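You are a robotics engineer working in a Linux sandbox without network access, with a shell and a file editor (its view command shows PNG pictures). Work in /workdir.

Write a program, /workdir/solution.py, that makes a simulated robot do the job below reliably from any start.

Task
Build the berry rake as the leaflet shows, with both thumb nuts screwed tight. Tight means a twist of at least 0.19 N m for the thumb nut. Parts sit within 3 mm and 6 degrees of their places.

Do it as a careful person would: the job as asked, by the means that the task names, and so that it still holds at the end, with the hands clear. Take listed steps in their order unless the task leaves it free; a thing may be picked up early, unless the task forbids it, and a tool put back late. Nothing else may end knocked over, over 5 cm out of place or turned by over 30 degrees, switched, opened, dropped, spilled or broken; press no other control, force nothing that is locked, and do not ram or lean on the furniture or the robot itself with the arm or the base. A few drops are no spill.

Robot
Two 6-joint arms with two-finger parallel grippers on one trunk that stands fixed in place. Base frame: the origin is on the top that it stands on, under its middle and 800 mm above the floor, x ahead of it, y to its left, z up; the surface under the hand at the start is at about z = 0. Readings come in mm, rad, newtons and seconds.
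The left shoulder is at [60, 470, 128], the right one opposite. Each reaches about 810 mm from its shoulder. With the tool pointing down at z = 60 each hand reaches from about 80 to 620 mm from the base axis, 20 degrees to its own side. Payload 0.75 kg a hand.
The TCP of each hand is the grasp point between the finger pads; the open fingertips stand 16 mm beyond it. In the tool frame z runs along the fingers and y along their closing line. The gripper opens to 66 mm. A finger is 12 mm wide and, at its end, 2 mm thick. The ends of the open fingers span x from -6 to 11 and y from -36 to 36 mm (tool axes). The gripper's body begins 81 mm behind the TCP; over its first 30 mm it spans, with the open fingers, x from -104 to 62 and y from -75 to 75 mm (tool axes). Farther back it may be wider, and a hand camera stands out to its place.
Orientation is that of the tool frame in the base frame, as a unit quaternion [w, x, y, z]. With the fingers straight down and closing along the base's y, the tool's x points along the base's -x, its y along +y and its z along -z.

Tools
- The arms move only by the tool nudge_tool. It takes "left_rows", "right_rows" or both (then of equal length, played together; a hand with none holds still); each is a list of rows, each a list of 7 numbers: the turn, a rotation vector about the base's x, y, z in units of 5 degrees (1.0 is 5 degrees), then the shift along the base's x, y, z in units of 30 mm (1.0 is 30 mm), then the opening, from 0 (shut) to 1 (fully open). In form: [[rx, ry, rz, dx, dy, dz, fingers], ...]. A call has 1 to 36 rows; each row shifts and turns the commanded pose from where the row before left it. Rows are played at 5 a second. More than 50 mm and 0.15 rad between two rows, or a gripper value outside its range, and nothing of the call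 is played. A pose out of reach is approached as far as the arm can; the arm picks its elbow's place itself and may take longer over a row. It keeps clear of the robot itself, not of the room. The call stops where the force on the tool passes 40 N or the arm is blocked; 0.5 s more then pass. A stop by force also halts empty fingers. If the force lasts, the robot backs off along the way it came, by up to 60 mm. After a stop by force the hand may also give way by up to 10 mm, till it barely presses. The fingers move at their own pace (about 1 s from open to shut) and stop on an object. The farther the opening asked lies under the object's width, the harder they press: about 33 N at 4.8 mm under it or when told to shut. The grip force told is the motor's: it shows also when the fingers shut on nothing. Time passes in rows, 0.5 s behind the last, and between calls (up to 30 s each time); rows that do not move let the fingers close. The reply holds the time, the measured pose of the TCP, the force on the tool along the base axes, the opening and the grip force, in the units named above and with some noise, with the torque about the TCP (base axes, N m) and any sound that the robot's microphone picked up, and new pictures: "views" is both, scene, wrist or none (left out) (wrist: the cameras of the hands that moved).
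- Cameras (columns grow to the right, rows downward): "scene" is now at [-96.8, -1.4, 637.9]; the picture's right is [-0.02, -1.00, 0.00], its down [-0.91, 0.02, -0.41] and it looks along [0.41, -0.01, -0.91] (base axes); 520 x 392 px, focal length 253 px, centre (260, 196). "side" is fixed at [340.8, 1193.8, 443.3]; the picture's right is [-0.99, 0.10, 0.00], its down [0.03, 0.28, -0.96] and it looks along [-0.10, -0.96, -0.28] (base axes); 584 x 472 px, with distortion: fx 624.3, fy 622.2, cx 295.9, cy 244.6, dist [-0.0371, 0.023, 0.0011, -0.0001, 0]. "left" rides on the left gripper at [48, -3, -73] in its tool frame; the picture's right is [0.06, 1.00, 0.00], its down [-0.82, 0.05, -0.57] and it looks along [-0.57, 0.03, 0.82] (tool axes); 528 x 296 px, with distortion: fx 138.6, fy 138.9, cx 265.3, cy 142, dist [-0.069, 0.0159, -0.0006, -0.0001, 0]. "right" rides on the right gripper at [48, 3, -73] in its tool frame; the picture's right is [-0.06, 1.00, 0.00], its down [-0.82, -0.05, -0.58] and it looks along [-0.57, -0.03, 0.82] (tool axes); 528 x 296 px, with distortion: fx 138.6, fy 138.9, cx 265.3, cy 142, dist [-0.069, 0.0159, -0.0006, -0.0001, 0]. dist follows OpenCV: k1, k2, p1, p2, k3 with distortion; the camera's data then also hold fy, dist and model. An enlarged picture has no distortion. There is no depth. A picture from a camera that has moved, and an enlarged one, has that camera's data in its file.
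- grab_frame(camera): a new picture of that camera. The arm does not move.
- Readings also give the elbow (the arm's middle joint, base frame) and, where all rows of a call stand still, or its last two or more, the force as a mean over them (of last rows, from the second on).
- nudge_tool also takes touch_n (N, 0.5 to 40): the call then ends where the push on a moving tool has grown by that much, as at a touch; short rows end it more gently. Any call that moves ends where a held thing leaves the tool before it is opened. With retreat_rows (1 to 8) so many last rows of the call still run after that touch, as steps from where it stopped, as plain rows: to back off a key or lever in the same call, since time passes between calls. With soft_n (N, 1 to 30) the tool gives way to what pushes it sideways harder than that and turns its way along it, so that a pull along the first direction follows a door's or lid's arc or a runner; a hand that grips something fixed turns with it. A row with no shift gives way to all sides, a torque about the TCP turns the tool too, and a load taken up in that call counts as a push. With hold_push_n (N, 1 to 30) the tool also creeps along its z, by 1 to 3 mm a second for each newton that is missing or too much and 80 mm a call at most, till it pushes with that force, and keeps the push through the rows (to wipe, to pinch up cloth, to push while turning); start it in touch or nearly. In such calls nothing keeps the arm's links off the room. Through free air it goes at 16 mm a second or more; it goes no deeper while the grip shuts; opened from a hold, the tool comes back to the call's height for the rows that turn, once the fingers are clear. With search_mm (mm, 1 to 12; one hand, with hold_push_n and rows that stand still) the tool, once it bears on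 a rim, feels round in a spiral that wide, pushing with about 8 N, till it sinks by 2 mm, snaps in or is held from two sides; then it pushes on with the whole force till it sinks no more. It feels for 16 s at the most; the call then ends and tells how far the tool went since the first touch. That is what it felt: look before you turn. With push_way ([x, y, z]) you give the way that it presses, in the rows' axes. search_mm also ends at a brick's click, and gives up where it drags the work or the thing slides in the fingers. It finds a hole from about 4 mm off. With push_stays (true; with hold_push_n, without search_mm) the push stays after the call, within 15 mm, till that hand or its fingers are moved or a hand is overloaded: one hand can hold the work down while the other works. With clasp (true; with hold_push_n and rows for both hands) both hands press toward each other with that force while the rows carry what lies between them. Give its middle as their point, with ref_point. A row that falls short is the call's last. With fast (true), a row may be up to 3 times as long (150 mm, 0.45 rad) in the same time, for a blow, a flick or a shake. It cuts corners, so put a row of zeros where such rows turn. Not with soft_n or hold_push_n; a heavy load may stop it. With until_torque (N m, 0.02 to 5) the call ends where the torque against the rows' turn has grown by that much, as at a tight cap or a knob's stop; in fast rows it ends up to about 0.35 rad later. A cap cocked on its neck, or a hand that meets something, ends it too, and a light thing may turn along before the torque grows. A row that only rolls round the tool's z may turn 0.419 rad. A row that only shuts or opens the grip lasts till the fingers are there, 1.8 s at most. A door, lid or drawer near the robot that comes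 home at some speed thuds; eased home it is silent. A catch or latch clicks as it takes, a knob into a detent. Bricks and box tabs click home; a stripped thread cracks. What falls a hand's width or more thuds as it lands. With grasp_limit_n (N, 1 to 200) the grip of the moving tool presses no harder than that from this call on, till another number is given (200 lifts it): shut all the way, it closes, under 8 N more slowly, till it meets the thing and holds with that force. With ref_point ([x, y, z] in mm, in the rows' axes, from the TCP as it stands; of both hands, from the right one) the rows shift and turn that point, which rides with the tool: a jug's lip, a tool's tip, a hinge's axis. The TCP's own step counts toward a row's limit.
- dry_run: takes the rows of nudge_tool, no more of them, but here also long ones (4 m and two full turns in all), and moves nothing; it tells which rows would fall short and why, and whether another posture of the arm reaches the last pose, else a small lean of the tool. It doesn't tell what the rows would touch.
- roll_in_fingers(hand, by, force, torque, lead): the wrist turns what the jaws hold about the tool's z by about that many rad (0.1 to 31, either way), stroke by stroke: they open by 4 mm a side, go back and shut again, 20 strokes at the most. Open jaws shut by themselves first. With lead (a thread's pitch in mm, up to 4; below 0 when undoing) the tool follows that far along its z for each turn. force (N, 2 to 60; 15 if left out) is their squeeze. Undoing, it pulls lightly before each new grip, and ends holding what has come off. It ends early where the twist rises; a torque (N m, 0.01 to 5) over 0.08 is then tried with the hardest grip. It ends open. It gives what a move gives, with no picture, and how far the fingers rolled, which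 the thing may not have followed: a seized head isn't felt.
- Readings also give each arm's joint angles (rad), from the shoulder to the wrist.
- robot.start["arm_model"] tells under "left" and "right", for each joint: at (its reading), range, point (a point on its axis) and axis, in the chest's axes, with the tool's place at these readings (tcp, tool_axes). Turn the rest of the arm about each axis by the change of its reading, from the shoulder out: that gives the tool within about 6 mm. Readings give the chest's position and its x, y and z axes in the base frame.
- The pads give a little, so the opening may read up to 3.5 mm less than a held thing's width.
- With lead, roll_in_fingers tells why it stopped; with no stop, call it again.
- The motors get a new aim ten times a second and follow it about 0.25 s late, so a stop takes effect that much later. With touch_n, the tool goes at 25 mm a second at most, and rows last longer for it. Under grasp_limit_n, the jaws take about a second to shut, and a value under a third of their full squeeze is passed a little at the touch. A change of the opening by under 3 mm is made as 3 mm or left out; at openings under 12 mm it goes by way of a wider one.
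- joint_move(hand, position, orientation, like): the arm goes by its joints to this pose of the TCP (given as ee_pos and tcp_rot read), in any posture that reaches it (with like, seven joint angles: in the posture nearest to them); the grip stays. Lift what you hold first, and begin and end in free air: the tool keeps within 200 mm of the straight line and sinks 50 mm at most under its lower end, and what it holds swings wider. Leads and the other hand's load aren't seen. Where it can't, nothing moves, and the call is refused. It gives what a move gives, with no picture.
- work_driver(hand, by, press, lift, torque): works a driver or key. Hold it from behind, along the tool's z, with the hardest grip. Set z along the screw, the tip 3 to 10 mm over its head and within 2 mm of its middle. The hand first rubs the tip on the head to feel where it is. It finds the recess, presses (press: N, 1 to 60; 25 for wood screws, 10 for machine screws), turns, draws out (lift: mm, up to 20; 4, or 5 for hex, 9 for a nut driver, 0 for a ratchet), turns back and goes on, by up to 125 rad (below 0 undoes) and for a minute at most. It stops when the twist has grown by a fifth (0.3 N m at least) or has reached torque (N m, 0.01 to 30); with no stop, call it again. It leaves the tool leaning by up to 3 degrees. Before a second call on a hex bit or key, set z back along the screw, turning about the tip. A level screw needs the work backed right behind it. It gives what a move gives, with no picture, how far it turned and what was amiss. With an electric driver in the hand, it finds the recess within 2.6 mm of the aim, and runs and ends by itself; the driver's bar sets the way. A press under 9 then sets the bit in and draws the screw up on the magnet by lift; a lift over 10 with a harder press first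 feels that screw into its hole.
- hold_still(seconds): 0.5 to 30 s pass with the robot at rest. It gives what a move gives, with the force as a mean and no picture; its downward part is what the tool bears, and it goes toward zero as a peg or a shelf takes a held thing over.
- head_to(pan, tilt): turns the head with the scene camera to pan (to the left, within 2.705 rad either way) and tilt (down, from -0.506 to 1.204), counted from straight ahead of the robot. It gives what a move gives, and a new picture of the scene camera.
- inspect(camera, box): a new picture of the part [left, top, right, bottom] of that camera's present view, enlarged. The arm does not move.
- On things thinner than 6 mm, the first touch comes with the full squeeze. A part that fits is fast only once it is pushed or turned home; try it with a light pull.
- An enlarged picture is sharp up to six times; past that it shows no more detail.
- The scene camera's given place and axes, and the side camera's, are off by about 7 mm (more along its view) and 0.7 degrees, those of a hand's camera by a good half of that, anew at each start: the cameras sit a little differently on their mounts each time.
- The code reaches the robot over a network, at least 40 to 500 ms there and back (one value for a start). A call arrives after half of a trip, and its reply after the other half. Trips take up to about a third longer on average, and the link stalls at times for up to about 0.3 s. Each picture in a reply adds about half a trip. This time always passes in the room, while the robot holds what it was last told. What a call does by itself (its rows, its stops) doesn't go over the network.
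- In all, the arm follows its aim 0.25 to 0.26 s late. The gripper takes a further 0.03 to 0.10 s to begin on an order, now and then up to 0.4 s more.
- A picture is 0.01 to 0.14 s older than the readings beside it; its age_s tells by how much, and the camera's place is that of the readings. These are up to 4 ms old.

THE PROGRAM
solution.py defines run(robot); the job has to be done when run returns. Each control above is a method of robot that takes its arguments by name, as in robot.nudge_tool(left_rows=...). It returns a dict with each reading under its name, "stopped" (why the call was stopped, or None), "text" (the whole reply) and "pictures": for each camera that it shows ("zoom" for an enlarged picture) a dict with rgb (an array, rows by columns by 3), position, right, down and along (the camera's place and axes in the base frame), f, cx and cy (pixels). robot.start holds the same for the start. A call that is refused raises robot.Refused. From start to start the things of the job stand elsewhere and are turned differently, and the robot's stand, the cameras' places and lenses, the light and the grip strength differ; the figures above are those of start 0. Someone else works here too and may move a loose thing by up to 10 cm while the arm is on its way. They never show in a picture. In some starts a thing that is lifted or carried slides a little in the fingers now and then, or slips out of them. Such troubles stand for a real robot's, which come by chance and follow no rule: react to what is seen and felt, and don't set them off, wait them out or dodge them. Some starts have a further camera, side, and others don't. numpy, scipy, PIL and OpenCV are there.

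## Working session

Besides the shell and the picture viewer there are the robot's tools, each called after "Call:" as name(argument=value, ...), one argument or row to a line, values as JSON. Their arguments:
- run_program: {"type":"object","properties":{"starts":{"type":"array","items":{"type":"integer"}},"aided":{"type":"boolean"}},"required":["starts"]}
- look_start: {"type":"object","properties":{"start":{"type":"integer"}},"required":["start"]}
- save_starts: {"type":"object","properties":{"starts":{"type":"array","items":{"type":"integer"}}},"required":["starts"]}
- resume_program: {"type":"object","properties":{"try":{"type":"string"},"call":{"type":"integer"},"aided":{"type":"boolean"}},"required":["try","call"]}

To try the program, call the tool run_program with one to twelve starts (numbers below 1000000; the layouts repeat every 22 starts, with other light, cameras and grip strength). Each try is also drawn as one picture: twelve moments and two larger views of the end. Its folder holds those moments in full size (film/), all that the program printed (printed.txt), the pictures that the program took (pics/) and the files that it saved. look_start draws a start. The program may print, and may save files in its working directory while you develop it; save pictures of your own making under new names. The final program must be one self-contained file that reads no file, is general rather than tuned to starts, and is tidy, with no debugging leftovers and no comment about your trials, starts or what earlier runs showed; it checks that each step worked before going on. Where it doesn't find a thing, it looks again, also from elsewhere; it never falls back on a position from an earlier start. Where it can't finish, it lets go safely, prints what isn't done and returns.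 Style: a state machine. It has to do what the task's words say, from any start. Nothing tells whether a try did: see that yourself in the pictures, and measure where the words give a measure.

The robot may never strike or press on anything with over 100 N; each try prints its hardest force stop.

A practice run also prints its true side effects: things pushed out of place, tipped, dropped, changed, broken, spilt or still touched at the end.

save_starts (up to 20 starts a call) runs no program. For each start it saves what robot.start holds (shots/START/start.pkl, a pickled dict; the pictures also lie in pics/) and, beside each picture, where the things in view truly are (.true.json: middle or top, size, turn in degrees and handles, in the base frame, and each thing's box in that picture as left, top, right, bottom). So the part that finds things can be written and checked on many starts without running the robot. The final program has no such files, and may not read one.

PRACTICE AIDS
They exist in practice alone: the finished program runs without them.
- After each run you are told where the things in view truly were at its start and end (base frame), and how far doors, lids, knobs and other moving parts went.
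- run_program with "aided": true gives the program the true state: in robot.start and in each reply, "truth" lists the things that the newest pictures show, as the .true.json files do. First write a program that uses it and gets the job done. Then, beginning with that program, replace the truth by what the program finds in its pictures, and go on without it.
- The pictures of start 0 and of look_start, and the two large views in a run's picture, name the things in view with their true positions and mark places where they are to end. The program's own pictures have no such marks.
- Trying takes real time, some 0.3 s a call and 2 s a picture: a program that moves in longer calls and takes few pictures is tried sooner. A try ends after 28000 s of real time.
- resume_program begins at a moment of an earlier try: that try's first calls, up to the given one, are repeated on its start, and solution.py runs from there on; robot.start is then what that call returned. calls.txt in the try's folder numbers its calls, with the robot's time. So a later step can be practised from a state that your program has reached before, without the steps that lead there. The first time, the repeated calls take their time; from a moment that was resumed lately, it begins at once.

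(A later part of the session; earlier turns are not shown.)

```bash
cd /workdir && cat src/10_geom.py src/20_vision.py
```

```text
from collections import namedtuple
from dataclasses import dataclass
from enum import Enum, auto

import numpy as np
import cv2
from scipy.spatial import ConvexHull
from scipy.spatial.transform import Rotation


# ---------------------------------------------------------------- poses (4 x 4, mm)

def pose(x=0.0, y=0.0, z=0.0, rx=0.0, ry=0.0, rz=0.0):
    """A pose from a place and turns in degrees about x, then y, then z."""
    T = np.eye(4)
    T[:3, :3] = Rotation.from_euler('xyz', [rx, ry, rz], degrees=True).as_matrix()
    T[:3, 3] = x, y, z
    return T


def frame(R, p):
    T = np.eye(4)
    T[:3, :3], T[:3, 3] = R, p
    return T


def inv(T):
    return frame(T[:3, :3].T, -T[:3, :3].T @ T[:3, 3])


def apply(T, P):
    return np.asarray(P, float) @ T[:3, :3].T + T[:3, 3]


def unit(v):
    v = np.asarray(v, float)
    return v / np.maximum(np.linalg.norm(v, axis=-1, keepdims=True), 1e-12)


def turn_matrix(vector):
    return cv2.Rodrigues(np.asarray(vector, float))[0]


def turn_vector(R):
    return Rotation.from_matrix(R[:3, :3]).as_rotvec()


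def twisted(T, twist, pivot):
    """T turned by twist[:3] (rad) about pivot and then shifted by twist[3:]."""
    R = turn_matrix(twist[:3])
    return frame(R @ T[:3, :3], R @ (T[:3, 3] - pivot) + pivot + twist[3:])


def twist_between(A, B, pivot=None):
    """The twist that takes A to B, about pivot (A's origin if left out)."""
    pivot = A[:3, 3] if pivot is None else pivot
    M = B @ inv(A)
    return np.r_[turn_vector(M), apply(M, pivot) - pivot]


def shifted(T, x=0.0, y=0.0, z=0.0):
    return pose(x, y, z) @ T


def levelled(T, z):
    """T set upright at that height."""
    return pose(T[0, 3], T[1, 3], z, rz=yaw_of(T))


def yaw_of(T):
    return float(np.degrees(np.arctan2(T[1, 0], T[0, 0])))


def tilt_of(T):
    return float(np.degrees(np.arccos(np.clip(T[2, 2], -1, 1))))


def wrap(angle, period=360.0):
    return (angle + period / 2) % period - period / 2


# ---------------------------------------------------------------- shapes

class Solid:
    """A convex solid: its bounding planes and its edges."""

    def __init__(self, points, drawn=True):
        self.points, self.drawn = np.asarray(points, float), drawn
        hull = ConvexHull(self.points)
        faces = hull.equations
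        self.planes = faces[np.unique(faces.round(4) + 0.0, axis=0, return_index=True)[1]]
        self.edges = []
        for i, (corners, others) in enumerate(zip(hull.simplices, hull.neighbors)):
            for k, j in enumerate(others):
                if j > i and faces[i, :3] @ faces[j, :3] < 0.9999:
                    a, b = self.points[np.delete(corners, k)]
                    self.edges.append((a, b, faces[i, :3], faces[j, :3]))

    def holds(self, P, margin=0.0):
        return (P @ self.planes[:, :3].T + self.planes[:, 3] < margin).all(axis=1)


def box(xs, ys, zs, drawn=True):
    return Solid([(x, y, z) for x in xs for y in ys for z in zs], drawn)


def slab(outline, ys, drawn=True):
    """An outline in x and z, drawn out along y."""
    return Solid([(x, y, z) for x, z in outline for y in ys], drawn)


def lathe(profile, place=None, sides=24, drawn=True):
    """A turned solid about the z of place, from (radius, height) pairs."""
    angles = np.arange(sides) * 2 * np.pi / sides
    points = [(r * np.cos(a), r * np.sin(a), z) for r, z in profile for a in angles]
    return Solid(points if place is None else apply(place, points), drawn)


def rod(a, b, radius, sides=8, drawn=True):
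    a, b = np.asarray(a, float), np.asarray(b, float)
    turn = Rotation.align_vectors([b - a], [[0, 0, 1]])[0].as_matrix()
    return lathe([(radius, 0), (radius, np.linalg.norm(b - a))], frame(turn, a), sides, drawn)


class Shape:
    """Convex solids and the rims of bores, with sample points along all their edges."""
    STEP = 2.5

    def __init__(self, solids, bores=(), rough=None):
        self.solids = list(solids)
        self.rough = rough or self.solids
        rows = [self._edge_rows(s) for s in self.solids if s.drawn]
        rows += [self._rim_rows(*bore) for bore in bores]
        self.rows = np.vstack(rows) if rows else np.zeros((0, 14))
        corners = np.vstack([s.points for s in self.solids])
        self.low, self.high = corners.min(axis=0), corners.max(axis=0)
        self.middle = (self.low + self.high) / 2
        self.corners = np.array([(x, y, z) for x in (0, 1) for y in (0, 1) for z in (0, 1)]) * (self.high - self.low) + self.low
        cloud = np.vstack([corners, self.rows[:, :3]])
        self.cloud = cloud[np.unique(np.round(cloud / 7), axis=0, return_index=True)[1]]

    def _edge_rows(self, solid):
        """Per sample: point, tangent, both face normals, length, and whether only an outline shows it."""
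        rows = []
        for a, b, n1, n2 in solid.edges:
            length = np.linalg.norm(b - a)
            count = max(1, int(round(length / self.STEP)))
            rest = np.r_[(b - a) / length, n1, n2, length / count, n1 @ n2 > 0.85]
            points = a + np.outer((np.arange(count) + 0.5) / count, b - a)
            rows.append(np.c_[points, np.tile(rest, (count, 1))])
        rows = np.vstack(rows)
        P, n1, n2 = rows[:, :3], rows[:, 6:9], rows[:, 9:12]
        out, across = unit(n1 + n2), unit(n1 - n2)
        covered = np.zeros((3, len(rows)), bool)
        for other in self.solids:
            if other is not solid:
                for k, way in enumerate((out, across, -across)):
                    covered[k] |= other.holds(P + 0.2 * way)
        free = ~covered.any(axis=0)
        crease = covered[0] & (covered[1] ^ covered[2])
        return rows[free | crease]

    @staticmethod
    def _rim_rows(centre, radius, up):
        angles = np.arange(20) * 2 * np.pi / 20
        ring = np.c_[np.cos(angles), np.sin(angles), 0 * angles]
        normal = np.tile([0.0, 0.0, up], (20, 1))
        return np.c_[centre + radius * ring, np.cross(normal, ring), normal, normal,
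                     np.full(20, 2 * radius * 2 * np.pi / 20), np.zeros(20)]

    def distance(self, P, far=40.0):
        """About how far the nearest of the points lies from the shape; below zero inside it."""
        P = P[((P > self.low - far) & (P < self.high + far)).all(axis=1)]
        if not len(P):
            return far
        return min(far, *((P @ s.planes[:, :3].T + s.planes[:, 3]).max(axis=1).min() for s in self.rough))

    def hides(self, P, eye):
        """Which of the points this shape hides from the eye, all in the shape's frame."""
        hidden = np.zeros(len(P), bool)
        near = np.flatnonzero(_pierces(np.r_[np.c_[np.eye(3), -self.high], np.c_[-np.eye(3), self.low]], P, eye, 0.0))
        for solid in self.solids:
            if len(near):
                hit = _pierces(solid.planes, P[near], eye, 0.12)
                hidden[near[hit]] = True
                near = near[~hit]
        return hidden


def _pierces(planes, P, eye, shrink):
    start = P @ planes[:, :3].T + (planes[:, 3] + shrink)
    slope = (planes[:, :3] @ eye + planes[:, 3] + shrink) - start
    slope[np.abs(slope) < 1e-9] = 1e-9
    t = -start / slope
    enter = np.maximum(np.where(slope < 0, t, 0).max(axis=1), 0)
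    return enter < np.minimum(np.where(slope > 0, t, 1).min(axis=1), 1)


# ---------------------------------------------------------------- pictures and model fitting

class View:
    """A picture with its camera; place is the camera's pose in the frame that one works in."""
    BINS = 8

    def __init__(self, picture, place=None):
        self.rgb = np.ascontiguousarray(picture['rgb'][:, :, :3]).astype(np.float32)
        self.height, self.width = self.rgb.shape[:2]
        self.focal = np.array([picture['f'], picture.get('fy', picture['f'])], float)
        self.centre = np.array([picture['cx'], picture['cy']], float) - 0.5
        self.dist = picture.get('dist')
        self.place = camera_pose(picture) if place is None else place
        self._oriented = None

    @property
    def eye(self):
        return self.place[:3, 3]

    def project(self, P):
        Q = (np.asarray(P, float) - self.eye) @ self.place[:3, :3]
        xy = Q[..., :2] / np.maximum(Q[..., 2:], 1e-3)
        if self.dist is not None:
            r2 = np.minimum((xy ** 2).sum(axis=-1, keepdims=True), 6.0)
            xy = xy * (1 + self.dist[0] * r2 + self.dist[1] * r2 ** 2)
        return xy * self.focal + self.centre

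    def ray(self, uv):
        xy = (np.asarray(uv, float) - self.centre) / self.focal
        return np.concatenate([xy, np.ones_like(xy[..., :1])], axis=-1) @ self.place[:3, :3].T

    def on_level(self, uv, z):
        ray = self.ray(uv)
        return self.eye + ray * (z - self.eye[2]) / ray[..., 2:]

    def inside(self, uv, border=3):
        return ((uv >= border) & (uv <= np.array([self.width, self.height]) - 1 - border)).all(axis=-1)

    def sample(self, uv):
        flat = uv.reshape(len(uv), -1, 2).astype(np.float32)
        colours = cv2.remap(self.rgb, flat, None, cv2.INTER_LINEAR, borderMode=cv2.BORDER_REPLICATE)
        return colours.reshape(uv.shape[:-1] + (3,))

    def scale(self, point):
        """Pixels to the millimetre at a point."""
        return self.focal[0] / np.linalg.norm(point - self.eye)

    def silhouette(self, shape, T, grow=0):
        mask = np.zeros((self.height, self.width), np.uint8)
        for solid in shape.rough:
            P = apply(T, solid.points)
            if ((P - self.eye) @ self.place[:3, 2]).min() > 5:
                cv2.fillConvexPoly(mask, cv2.convexHull(self.project(P).round().astype(np.int32)), 1)
        return cv2.dilate(mask, np.ones((2 * grow + 1,) * 2)) > 0

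    def gradients(self):
        """For each pixel: how clear an edge it lies on, and the direction of that edge's normal."""
        log = np.log(cv2.GaussianBlur(self.rgb, (0, 0), 0.9) + 14)
        gx, gy = (_tinted(cv2.Sobel(log, cv2.CV_32F, a, 1 - a) / 4) for a in (1, 0))
        xx, xy, yy = ((a * b).sum(axis=2) for a, b in ((gx, gx), (gx, gy), (gy, gy)))
        power = np.hypot(xx - yy, 2 * xy)
        return power / (power + 0.10 ** 2), 0.5 * np.arctan2(2 * xy, xx - yy)

    def likeness(self, material, strictness=1.0):
        """Which pixels look like this material; steel is told by the tines' close, parallel edges."""
        if material == 'steel':
            strength, angle = self.gradients()
            window = 36 * self.scale(self.on_level(self.centre, 0))
            grain = [cv2.GaussianBlur(strength * wave(2 * angle), (0, 0), window / 3) for wave in (np.cos, np.sin)]
            patch = cv2.getStructuringElement(cv2.MORPH_ELLIPSE, (int(window) | 1,) * 2)
            return cv2.morphologyEx(np.uint8(np.hypot(*grain) > 0.3), cv2.MORPH_OPEN, patch) > 0
        r, g, b = np.moveaxis(np.log(cv2.GaussianBlur(self.rgb, (0, 0), 0.8) + 10), 2, 0)
        return {'red': r - np.maximum(g, b) - np.abs(g - b) > 0.5 * strictness,
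                'blue': b - np.maximum(r, g) > 0.35 * strictness,
                'wood': (g - b > 0.24 * strictness) & (g - b < 0.6 / strictness) & (np.abs(r - g - 0.14) < 0.19 / strictness),
                'brass': (g - b > 0.55 * strictness) & (np.abs(r - g - 0.27) < 0.33 / strictness)}[material]

    def oriented(self):
        """Half-size maps of edge strength, one for each direction of the edge's normal."""
        if self._oriented is None:
            strength, angle = self.gradients()
            maps = []
            for k in range(self.BINS):
                layer = (strength * np.cos(angle - k * np.pi / self.BINS) ** 8).astype(np.float32)
                layer = cv2.GaussianBlur(cv2.dilate(layer, np.ones((3, 3))), (0, 0), 1.2)[::2, ::2]
                maps.append(layer - 0.6 * cv2.blur(layer, (15, 15)))
            self._oriented = np.array(maps)
        return self._oriented


def camera_pose(picture):
    axes = np.array([picture['right'], picture['down'], picture['along']], float).T
    return frame(Rotation.from_matrix(axes).as_matrix(), picture['position'])


def _tinted(change):
    """A change of colour with the change of hue stressed, as shadows change mostly brightness."""
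    grey = change.mean(axis=-1, keepdims=True)
    return 0.577 * grey + 1.3 * (change - grey)


def spread(tilt, yaw, lateral, height):
    """Standard deviations of a pose in degrees and mm, as a twist."""
    return np.r_[np.radians([tilt, tilt, yaw]), lateral, lateral, height]


class Outline:
    """The edge samples of a group of shapes that one view shows."""

    def __init__(self, view, group, T, occluders, limit):
        everything = [(shape, T @ place) for shape, place in group] + list(occluders)
        points, tangents, lengths = [], [], []
        for shape, place in group:
            rows, here = shape.rows, T @ place
            sight = unit(apply(inv(here), view.eye) - rows[:, :3])
            f1, f2 = (sight * rows[:, 6:9]).sum(axis=1), (sight * rows[:, 9:12]).sum(axis=1)
            rows = rows[np.where(rows[:, 13] > 0, f1 * f2 < 0, np.maximum(f1, f2) > 0.03)]
            P = apply(here, rows[:, :3])
            keep = view.inside(view.project(P)) & ((P - view.eye) @ view.place[:3, 2] > 15)
            points.append(P[keep])
            tangents.append(rows[keep, 3:6] @ here[:3, :3].T)
            lengths.append(rows[keep, 12])
        P, D, length = np.vstack(points), np.vstack(tangents), np.concatenate(lengths)
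        pixels = np.linalg.norm(view.project(P + D * 0.1) - view.project(P), axis=1) * 10 * length
        chance = np.minimum(pixels / 4, 1)
        chance *= min(1.0, 1.5 * limit / max(chance.sum(), 1))
        keep = (np.arange(len(P)) * 0.6180339887) % 1 < chance
        P, D = P[keep], D[keep]
        for shape, place in everything:
            back = inv(place)
            keep = ~shape.hides(apply(back, P), apply(back, view.eye))
            P, D = P[keep], D[keep]
        self.view, self.P, self.D = view, apply(inv(T), P), D @ T[:3, :3]

    def at(self, T):
        """The samples' places, pixels and picture normals with the group at T."""
        P = apply(T, self.P)
        uv = self.view.project(P)
        along = unit(self.view.project(P + self.D @ T[:3, :3].T * 0.1) - uv)
        return P, uv, np.c_[-along[:, 1], along[:, 0]]

    def slopes(self, P, normal, pivot):
        """How far each sample moves along its normal for a twist about pivot."""
        uv = self.view.project(P)
        g = np.stack([((self.view.project(P + 0.05 * e) - uv) * normal).sum(axis=1) / 0.05 for e in np.eye(3)], axis=1)
        return np.c_[np.cross(P - pivot, g), g]

    def edges(self, uv, normal, reach):
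        """Offsets and strengths of the picture's edges along each normal."""
        steps = np.arange(-reach - 3, reach + 4)
        along = np.c_[normal[:, 1], -normal[:, 0]]
        grid = (uv[:, None, None] + steps[None, :, None, None] * normal[:, None, None]
                + np.array([-2.0, -1, 0, 1, 2])[None, None, :, None] * along[:, None, None])
        profile = self.view.sample(grid).mean(axis=2)
        change = profile[:, 3:-1] - profile[:, 1:-3]
        level = (profile[:, 4:] + profile[:, :-4]) / 2 + 14
        size = np.linalg.norm(change, axis=2)
        before, here, after = size[:, :-2], size[:, 1:-1], size[:, 2:]
        power = (_tinted(change / level)[:, 1:-1] ** 2).sum(axis=2)
        strength = power / (power + 0.09 ** 2) * (0.6 + 0.4 * power / (power + 0.4 ** 2))
        strength *= (here >= before) & (here > after)
        offset = np.clip(0.5 * (before - after) / np.minimum(before - 2 * here + after, -1e-6), -0.5, 0.5)
        return steps[3:-3] + offset, strength


class Fit:
    """A fitted pose, the share of its edges that the pictures bear out, and how sure it is."""

    def __init__(self, T, match=0.0, count=0, evidence=None, merit=-np.inf):
        self.T, self.match, self.count, self.evidence, self.merit = T, match, count, evidence, merit

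    def good(self, match=0.4, count=40):
        return self.match >= match and self.count >= count


class Fitter:
    """Fits a rigid group of shapes to views, given a guess and its spread or covariance about a pivot."""

    def __init__(self, views, group, guess, sigma, occluders=(), pivot=None, axes=None):
        self.views, self.guess, self.occluders = views, guess, occluders
        self.group = [(group, np.eye(4))] if isinstance(group, Shape) else group
        self.pivot = guess[:3, 3] if pivot is None else np.asarray(pivot, float)
        self.root = np.diag(sigma) if np.ndim(sigma) == 1 else np.linalg.cholesky(sigma)
        if axes is not None:
            self.root = np.kron(np.eye(2), axes[:3, :3]) @ self.root
        self.stiffness = np.linalg.inv(self.root @ self.root.T)

    def outlines(self, T, limit):
        found = [Outline(view, self.group, T, self.occluders, limit) for view in self.views]
        return [o for o in found if len(o.P) > 3]

    def refine(self, T, widths=(1.6, 1.1, 0.8, 0.7), limit=700):
        """Pulls the outline onto the nearest edges, with ever less tolerance."""
        result, outlines = Fit(T), []
        for stage, width in enumerate(widths):
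            if stage % 3 == 0:
                outlines = self.outlines(T, limit)
            if not outlines:
                return Fit(T)
            J, offsets, strengths = [], [], []
            for outline in outlines:
                P, uv, normal = outline.at(T)
                offset, strength = outline.edges(uv, normal, int(2.5 * width + 1.5))
                J.append(outline.slopes(P, normal, self.pivot))
                offsets.append(offset)
                strengths.append(strength * outline.view.inside(uv)[:, None])
            J, offsets, strengths = np.vstack(J), np.vstack(offsets), np.vstack(strengths)
            strayed, step = twist_between(self.guess, T, self.pivot), np.zeros(6)
            for _ in range(5):
                pull = strengths * np.exp(-0.5 * ((offsets - (J @ step)[:, None]) / width) ** 2)
                share = pull / (pull.sum(axis=1, keepdims=True) + 0.25)
                gain = 0.15 / width ** 2
                H = gain * (J.T * share.sum(axis=1)) @ J + self.stiffness
                step = np.linalg.solve(H, gain * J.T @ (share * offsets).sum(axis=1) - self.stiffness @ strayed)
            T = twisted(T, step, self.pivot)
            strayed += step
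            match = float(pull.max(axis=1).mean())
            merit = match - 0.004 * strayed @ self.stiffness @ strayed
            result = Fit(T, match, len(J), H - self.stiffness, merit)
        return result

    def guesses(self, tries, keep):
        """The most promising poses with their scores: draws from the spread, each slid over the first view."""
        outline = Outline(self.views[0], self.group, self.guess, self.occluders, 220)
        if len(outline.P) < 10:
            return []
        view, maps = outline.view, outline.view.oriented()
        P, uv, _ = outline.at(self.guess)
        slide = np.array([outline.slopes(P, np.tile(e, (len(P), 1)), self.pivot).mean(axis=0) for e in np.eye(2)]) @ self.root
        solve = np.linalg.pinv(slide)
        reach = int(np.clip(1.5 * np.linalg.norm(slide, axis=1).max(), 3, 60))
        padded = np.pad(maps, ((0, 0), (reach, reach), (reach, reach)))
        moves = 2.0 * np.stack(np.meshgrid(*[np.arange(-reach, reach + 1)] * 2), axis=-1)
        cost = 0.004 * ((moves @ solve.T) ** 2).sum(axis=-1)
        draws = np.random.default_rng(0).normal(size=(tries, 6)) * 1.2
        draws[0] = 0
        found = []
        for draw in draws - draws @ (solve @ slide).T:
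            T = twisted(self.guess, self.root @ draw, self.pivot)
            _, uv, normal = outline.at(T)
            ok = view.inside(uv, 1)
            bins = np.round(np.arctan2(normal[ok, 1], normal[ok, 0]) * View.BINS / np.pi).astype(int) % View.BINS
            score = np.zeros(cost.shape, np.float32)
            for k, (u, v) in zip(bins, np.round(uv[ok] / 2).astype(int)):
                score += padded[k, v:v + 2 * reach + 1, u:u + 2 * reach + 1]
            score = score / len(uv) - cost - 0.002 * draw @ draw
            best = np.unravel_index(score.argmax(), score.shape)
            found.append((score[best], T, uv.mean(axis=0) + moves[best]))
        poses = []
        for score, T, aim in sorted(found, key=lambda f: -f[0])[:keep]:
            for _ in range(2):
                T = twisted(T, self.root @ solve @ (aim - outline.at(T)[1].mean(axis=0)), self.pivot)
            poses.append((score, T))
        return poses

    def rough(self, T):
        return self.refine(T, (5.0, 3.5, 2.4, 1.6, 1.1), 300)

    def search(self, tries=60, keep=6):
        """The best fit anywhere within the spread."""
        starts = [self.guess] + [T for _, T in self.guesses(tries, keep)]
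        return self.refine(max(map(self.rough, starts), key=lambda f: f.merit).T)
```

```bash
cd /workdir && cat src/25_parts.py src/30_kinds.py
```

```text
# ---------------------------------------------------------------- the kit (mm)
# Every part has its z up and its x toward the rake's back, as it sits in the finished rake.

def _body():
    solids = [box((-57.5, 57.5), (-76, 76), (0, 10)),
              box((49.3, 57.5), (-60.5, 60.5), (10, 65.8)),
              box((30.5, 49.3), (-60.5, 60.5), (58.8, 65.8))]
    for k in (1, -1):
        solids += [box((-57.5, 48), (55.1 * k, 61.05 * k), (10, 20)),
                   box((-57.5, 48), (69.95 * k, 76 * k), (10, 20)),
                   box((-57.5, -43), (61.05 * k, 69.95 * k), (10, 20)),
                   box((38, 48), (61.05 * k, 69.95 * k), (10, 20)),
                   lathe([(3, 10), (3, 97), (2, 98)], pose(14.5, 50 * k)),
                   lathe([(3, 10), (3, 26.5), (1.8, 28)], pose(-43.5, 35 * k))]
    return Shape(solids)


def _comb():
    bar = box((-10.9, 10.9), (-52.7, 52.7), (0, 14))
    tines = []
    for y in np.arange(-7, 8) * 6.96:
        tines += [rod((-10.9, y, 4), (-66.3, y, 4), 1.0, 12), rod((-66.3, y, 4), (-80.8, y, 10.3), 1.0, 12)]
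    rough = [bar, box((-66, -11), (-50, 50), (3, 5)), slab([(-66, 3), (-66, 5), (-81, 11.3), (-81, 9.3)], (-50, 50))]
    return Shape([bar] + tines, [((0, y, 14), 3.75, 1) for y in (35, -35)], rough)


def _side():
    ys = (-3.95, 3.95)
    return Shape([slab([(-89.9, 10.2), (-89.9, 20), (-10.2, 56), (5.4, 56), (7.6, 53.8), (7.6, 10.2)], ys),
                  box((7.6, 14.4), ys, (10.2, 47)),
                  slab([(14.4, 10.2), (14.4, 53.8), (16.6, 56), (89.9, 56), (89.9, 10.2)], ys),
                  box((-10, 70), ys, (0, 10.2))])


def _gate():
    return Shape([lathe([(2.75, -69.3), (2.75, 69.3)], pose(rx=90)),
                  lathe([(4.25, -52), (4.25, 52)], pose(rx=90)),
                  box((-1.25, 1.25), (-52, 52), (-30, -2))])


def _handle():
    return Shape([box((-12.9, 12.9), (-62, 62), (0, 6)),
                  lathe([(8, 6), (8, 47)]),
                  lathe([(8, -45), (11, -42), (11, 42), (8, 45)], pose(z=47, ry=90))],
                 [((0, y, 6), 4.0, 1) for y in (50, -50)])


def _board():
    solids = [box((-112.5, 112.5), (-350, 350), (0, 13))]
    for k in (1, -1):
        solids += [box((x + 4.8 * k, x + 11.5 * k), (170.2, 249.8), (13, 29)) for x in (30, 85)]
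        solids.append(box((-75 + 1.8 * k, -75 + 8.6 * k), (-190, -110), (13, 24)))
    return Shape(solids)


BODY, COMB, SIDE, GATE, HANDLE, BOARD = _body(), _comb(), _side(), _gate(), _handle(), _board()
TOP = Shape([box((-29, 29), (-72, 72), (0, 10))], [((15, y, 10), 3.75, 1) for y in (50, -50)])
NUT = Shape([lathe([(12.85, 5), (12.85, 16)]), lathe([(6.8, 0), (6.8, 5)])], [((0, 0, 16), 3.2, 1), ((0, 0, 0), 3.2, -1)])
HOLDERS = Shape(BOARD.solids[1:])
BOARD_TOP = 13.0

# Where the board's holders present their parts, in the board's frame.
BODY_HOME = pose(32.5, 0, 13)
SIDE_HOMES = (pose(30, 240, 13, rz=-90), pose(85, 240, 13, rz=-90))
GATE_HOME = pose(-75, -150, 43)
TOP_HOME = pose(65, -172, 23)
HANDLE_HOME = pose(48, -300, 13, rz=90)

# Where the leaflet puts the parts, in the body's frame.
COMB_SEAT = pose(-43.5, 0, 10)
SIDE_SEATS = {'right': pose(-32.5, -65.5, 10), 'left': pose(-32.5, 65.5, 10)}
GATE_SEAT = pose(-21.5, 0, 59.75)
TOP_SEAT = pose(-0.5, 0, 66)
HANDLE_SEAT = pose(14.5, 0, 76)
NUT_SEATS = {'right': pose(14.5, -50, 82), 'left': pose(14.5, 50, 82)}
SIDE_TONGUE = [(-10, 0, 0), (70, 0, 0)]
SLOT_DEPTH = 10.0
THREAD_LENGTH, THREAD_PITCH = 5.0, 1.0
TIGHT = 0.19


# ---------------------------------------------------------------- the gripper, in the tool frame

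def _finger(k, margin=0.0):
    """One finger with its tip at y = 0, as the hand's camera sees it."""
    def level(z, xs, ys):
        return [(x + dx, k * (y + dy), z) for x, dx in zip(xs, (-margin, margin)) for y, dy in zip(ys, (-margin, margin))]
    wedge = level(16 + margin, (-2.5, 7.5), (0, 1.1)) + level(-34, (-24.5, 15.6), (7.3, 30.2))
    root = level(-34, (-18, 20), (4, 19)) + level(-52, (-25, 30), (6, 26)) + level(-75, (-28, 32), (6, 30))
    return Shape([Solid(wedge), Solid(root, drawn=False)])


def _lattice(xs, ys, zs, step=13.0):
    axes = [np.linspace(a, b, int(np.ceil(abs(b - a) / step)) + 1) for a, b in (xs, ys, zs)]
    return np.stack(np.meshgrid(*axes), axis=-1).reshape(-1, 3)


FINGERS = {k: _finger(k) for k in (1, -1)}
FINGER_MASKS = {k: _finger(k, 0.7) for k in (1, -1)}
TIP_X, TIP_Z = 2.5, 16.0
FINGER_CLOUD = np.vstack([_lattice((TIP_X - half, TIP_X + half), (0.1 * h, min(1 + 0.47 * h, 26)), (TIP_Z - h,) * 2, 6.0)
                          for h in (0, 3, 7, 12, 18, 24, 30, 37, 45, 55, 65, 78, 90) for half in [min(5 + 0.345 * h, 28)]])
PALM_CLOUD = np.vstack([_lattice((-20, 25), (-75, 75), (-81, -108), 16), _lattice((30, 62), (-12, 12), (-62, -100)),
                        _lattice((-112, -56), (-24, 24), (-92, -140), 25), _lattice((-30, 30), (-30, 30), (-120, -220), 35)])


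def gripper_cloud(opening):
    finger = FINGER_CLOUD + (0, opening / 2, 0)
    return np.vstack([finger, finger * (1, -1, 1), PALM_CLOUD])


def grasp(x, y, z, yaw, lean=0.0):
    """The tool's pose with its fingertips at a point, pointing down and leaning about its closing line.

    With yaw 0 the fingers close along y and the hand's camera is on the -x side;
    a lean above 0 moves the wrist to the camera's side.
    """
    return pose(x, y, z, rz=yaw) @ pose(ry=180 - lean) @ pose(-TIP_X, 0, -TIP_Z)


# ---------------------------------------------------------------- how each sort of part is handled

Pinch = namedtuple('Pinch', 'tool width cost')


def pinches(x, z, width, yaws, leans, cost=0.0, y=0.0):
    """Ways to hold a part, as tool poses in its frame; a leaning fingertip stays as low as an upright one."""
    return [Pinch(grasp(x, y, z + 4 * abs(np.sin(np.radians(lean))), yaw, lean), width, cost + abs(lean) / 10)
            for yaw in yaws for lean in leans]


def nut_pinches():
    """Across the rim, deep or shallow; an upright tool has the nut on its own axis."""
    return [Pinch(pose(z=z, rz=yaw) @ pose(ry=180 - lean) @ pose(z=depth - TIP_Z), 25.5, cost + abs(lean) / 10)
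            for z, depth, cost in ((11, 3, 0), (13, 2, 3)) for yaw in (0, 180)
            for lean in (0, 15, -15, 30, -30, 45, -45, 60, -60, 90, -90, 135, -135, 180)]


@dataclass
class Kind:
    shape: Shape
    material: str
    pinches: list
    marks: list                 # the points that have to meet their counterparts
    entry: float                # height over the seat at which they do
    play: float                 # how far off they may then be
    rests: list                 # the ways it can lie, as turns about x and y
    turns: tuple = (0,)         # turns about z that leave it the same
    peek: float = 0.0           # how far in front of its seat it is held so as not to hide the studs
    proud: float = 0.0          # height over the seat at which it comes to rest


LEANS = (0, 15, -15, 30, -30, 42, -42)
KINDS = {
    'comb': Kind(COMB, 'steel', [p for y in (0, 14, -14, 24, -24) for p in pinches(0, 7, 21.8, (90, -90), LEANS, abs(y) / 12, y)],
                 [(0, 35, 0), (0, -35, 0)], 18, 0.6, [(0, 0)]),
    'side': Kind(SIDE, 'red', [p for x in (2, -6, -14) for p in pinches(x, 42 + min(x + 6, 0) * 0.45, 8, (0, 180), LEANS, (2 - x) / 4)],
                 SIDE_TONGUE, SLOT_DEPTH, 0.4, [(0, 0), (90, 0), (-90, 0)]),
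    'gate': Kind(GATE, 'blue', pinches(0, -3.5, 8.5, (90, -90), LEANS), [(0, 65, 0), (0, -65, 0)], 8, 0.9,
                 [(0, 0), (0, 84)], (0, 180)),
    'top': Kind(TOP, 'wood', pinches(0, 2.5, 58, (90, -90), LEANS), [(15, 50, 0), (15, -50, 0)], 32, 0.5, [(0, 0)],
                peek=60),
    'handle': Kind(HANDLE, 'blue', pinches(0, 42, 22, (0, 180), LEANS), [(0, 50, 0), (0, -50, 0)], 22, 0.6,
                   [(0, 0), (0, 55), (130, 0)], (0, 180), peek=32),
    'nut': Kind(NUT, 'brass', nut_pinches(), [(0, 0, 0)], 16, 0.5,
                [(0, 0), (0, 35), (0, 90), (0, 180)], tuple(range(0, 360, 30)), proud=THREAD_LENGTH),
}


class Part:
    def __init__(self, name, kind):
        self.name, self.kind = name, KINDS[kind]
        self.shape = self.kind.shape
        self.T = None           # where it was last seen
        self.seat = None        # its pose in the body's frame, once it is fitted there
        self.tight = False

    def loose(self):
        """Whether it is known to lie somewhere outside the rake."""
        return self.T is not None and self.seat is None

    def middle(self):
        return apply(self.T, self.shape.middle)


class World:
    """The parts board, the rake's body and the parts, in the base frame."""
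    MAST = Shape([rod((0, 0, 0), (-45, 0, 640), 32, drawn=False), lathe([(50, 0), (50, 25)], drawn=False)])

    def __init__(self):
        self.board = self.body = None
        self.parts = {name: Part(name, name.split()[-1])
                      for name in ('comb', 'near side', 'far side', 'gate', 'top', 'handle', 'first nut', 'second nut')}

    def lay_out(self, board):
        """Expects the parts that have a holder in it."""
        self.board, self.body = board, board @ BODY_HOME
        homes = zip(('near side', 'far side', 'gate', 'top', 'handle'), SIDE_HOMES + (GATE_HOME, TOP_HOME, HANDLE_HOME))
        for name, home in homes:
            self.parts[name].T = board @ home

    def move_body(self, T):
        self.body = T
        for part in self.parts.values():
            if part.seat is not None:
                part.T = T @ part.seat

    def rake(self, without=None):
        """The rake as far as it is built, in the body's frame."""
        return [(BODY, np.eye(4))] + [(p.shape, p.seat) for p in self.parts.values() if p.seat is not None and p is not without]

    def standing(self, without=None):
        parts = [(p.shape, p.T) for p in self.parts.values() if p.T is not None and p is not without]
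        return [(BOARD, self.board), (BODY, self.body)] + parts

    def level(self, point):
        """The height of the board or the table under a point."""
        return BOARD_TOP if BOARD.solids[0].holds(apply(inv(self.board), [(point[0], point[1], 5)]))[0] else 0.0

    def in_the_way(self, part, T):
        """Whether a part lying at T is on the ground that the finished rake takes up, or hard by it."""
        x, y, _ = apply(inv(self.body) @ T, part.shape.cloud).T
        return bool(((x > -140) & (x < 60) & (np.abs(y) < 84)).any())

    def in_workspace(self, point):
        x, y, _ = apply(inv(self.board), point)
        return -280 < x < 150 and -400 < y < 520

    def clearance(self, cloud, without=None, far=30.0, floor=True):
        """How far the points keep from all that stands here, and from the clutter behind and beside the board."""
        x, y, z = apply(inv(self.board), cloud).T
        clutter = min((127 + 0.6 * z - x).min() / 1.17, np.maximum(y + 385, z - 240).min(), np.maximum(520 - y, z - 120).min())
        things = self.standing(without) + [(self.MAST, np.eye(4))]
        if not floor:
            things[0] = (HOLDERS, self.board)
        return min(z.min() if floor else far, clutter, *(shape.distance(apply(inv(T), cloud), far) for shape, T in things))
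```

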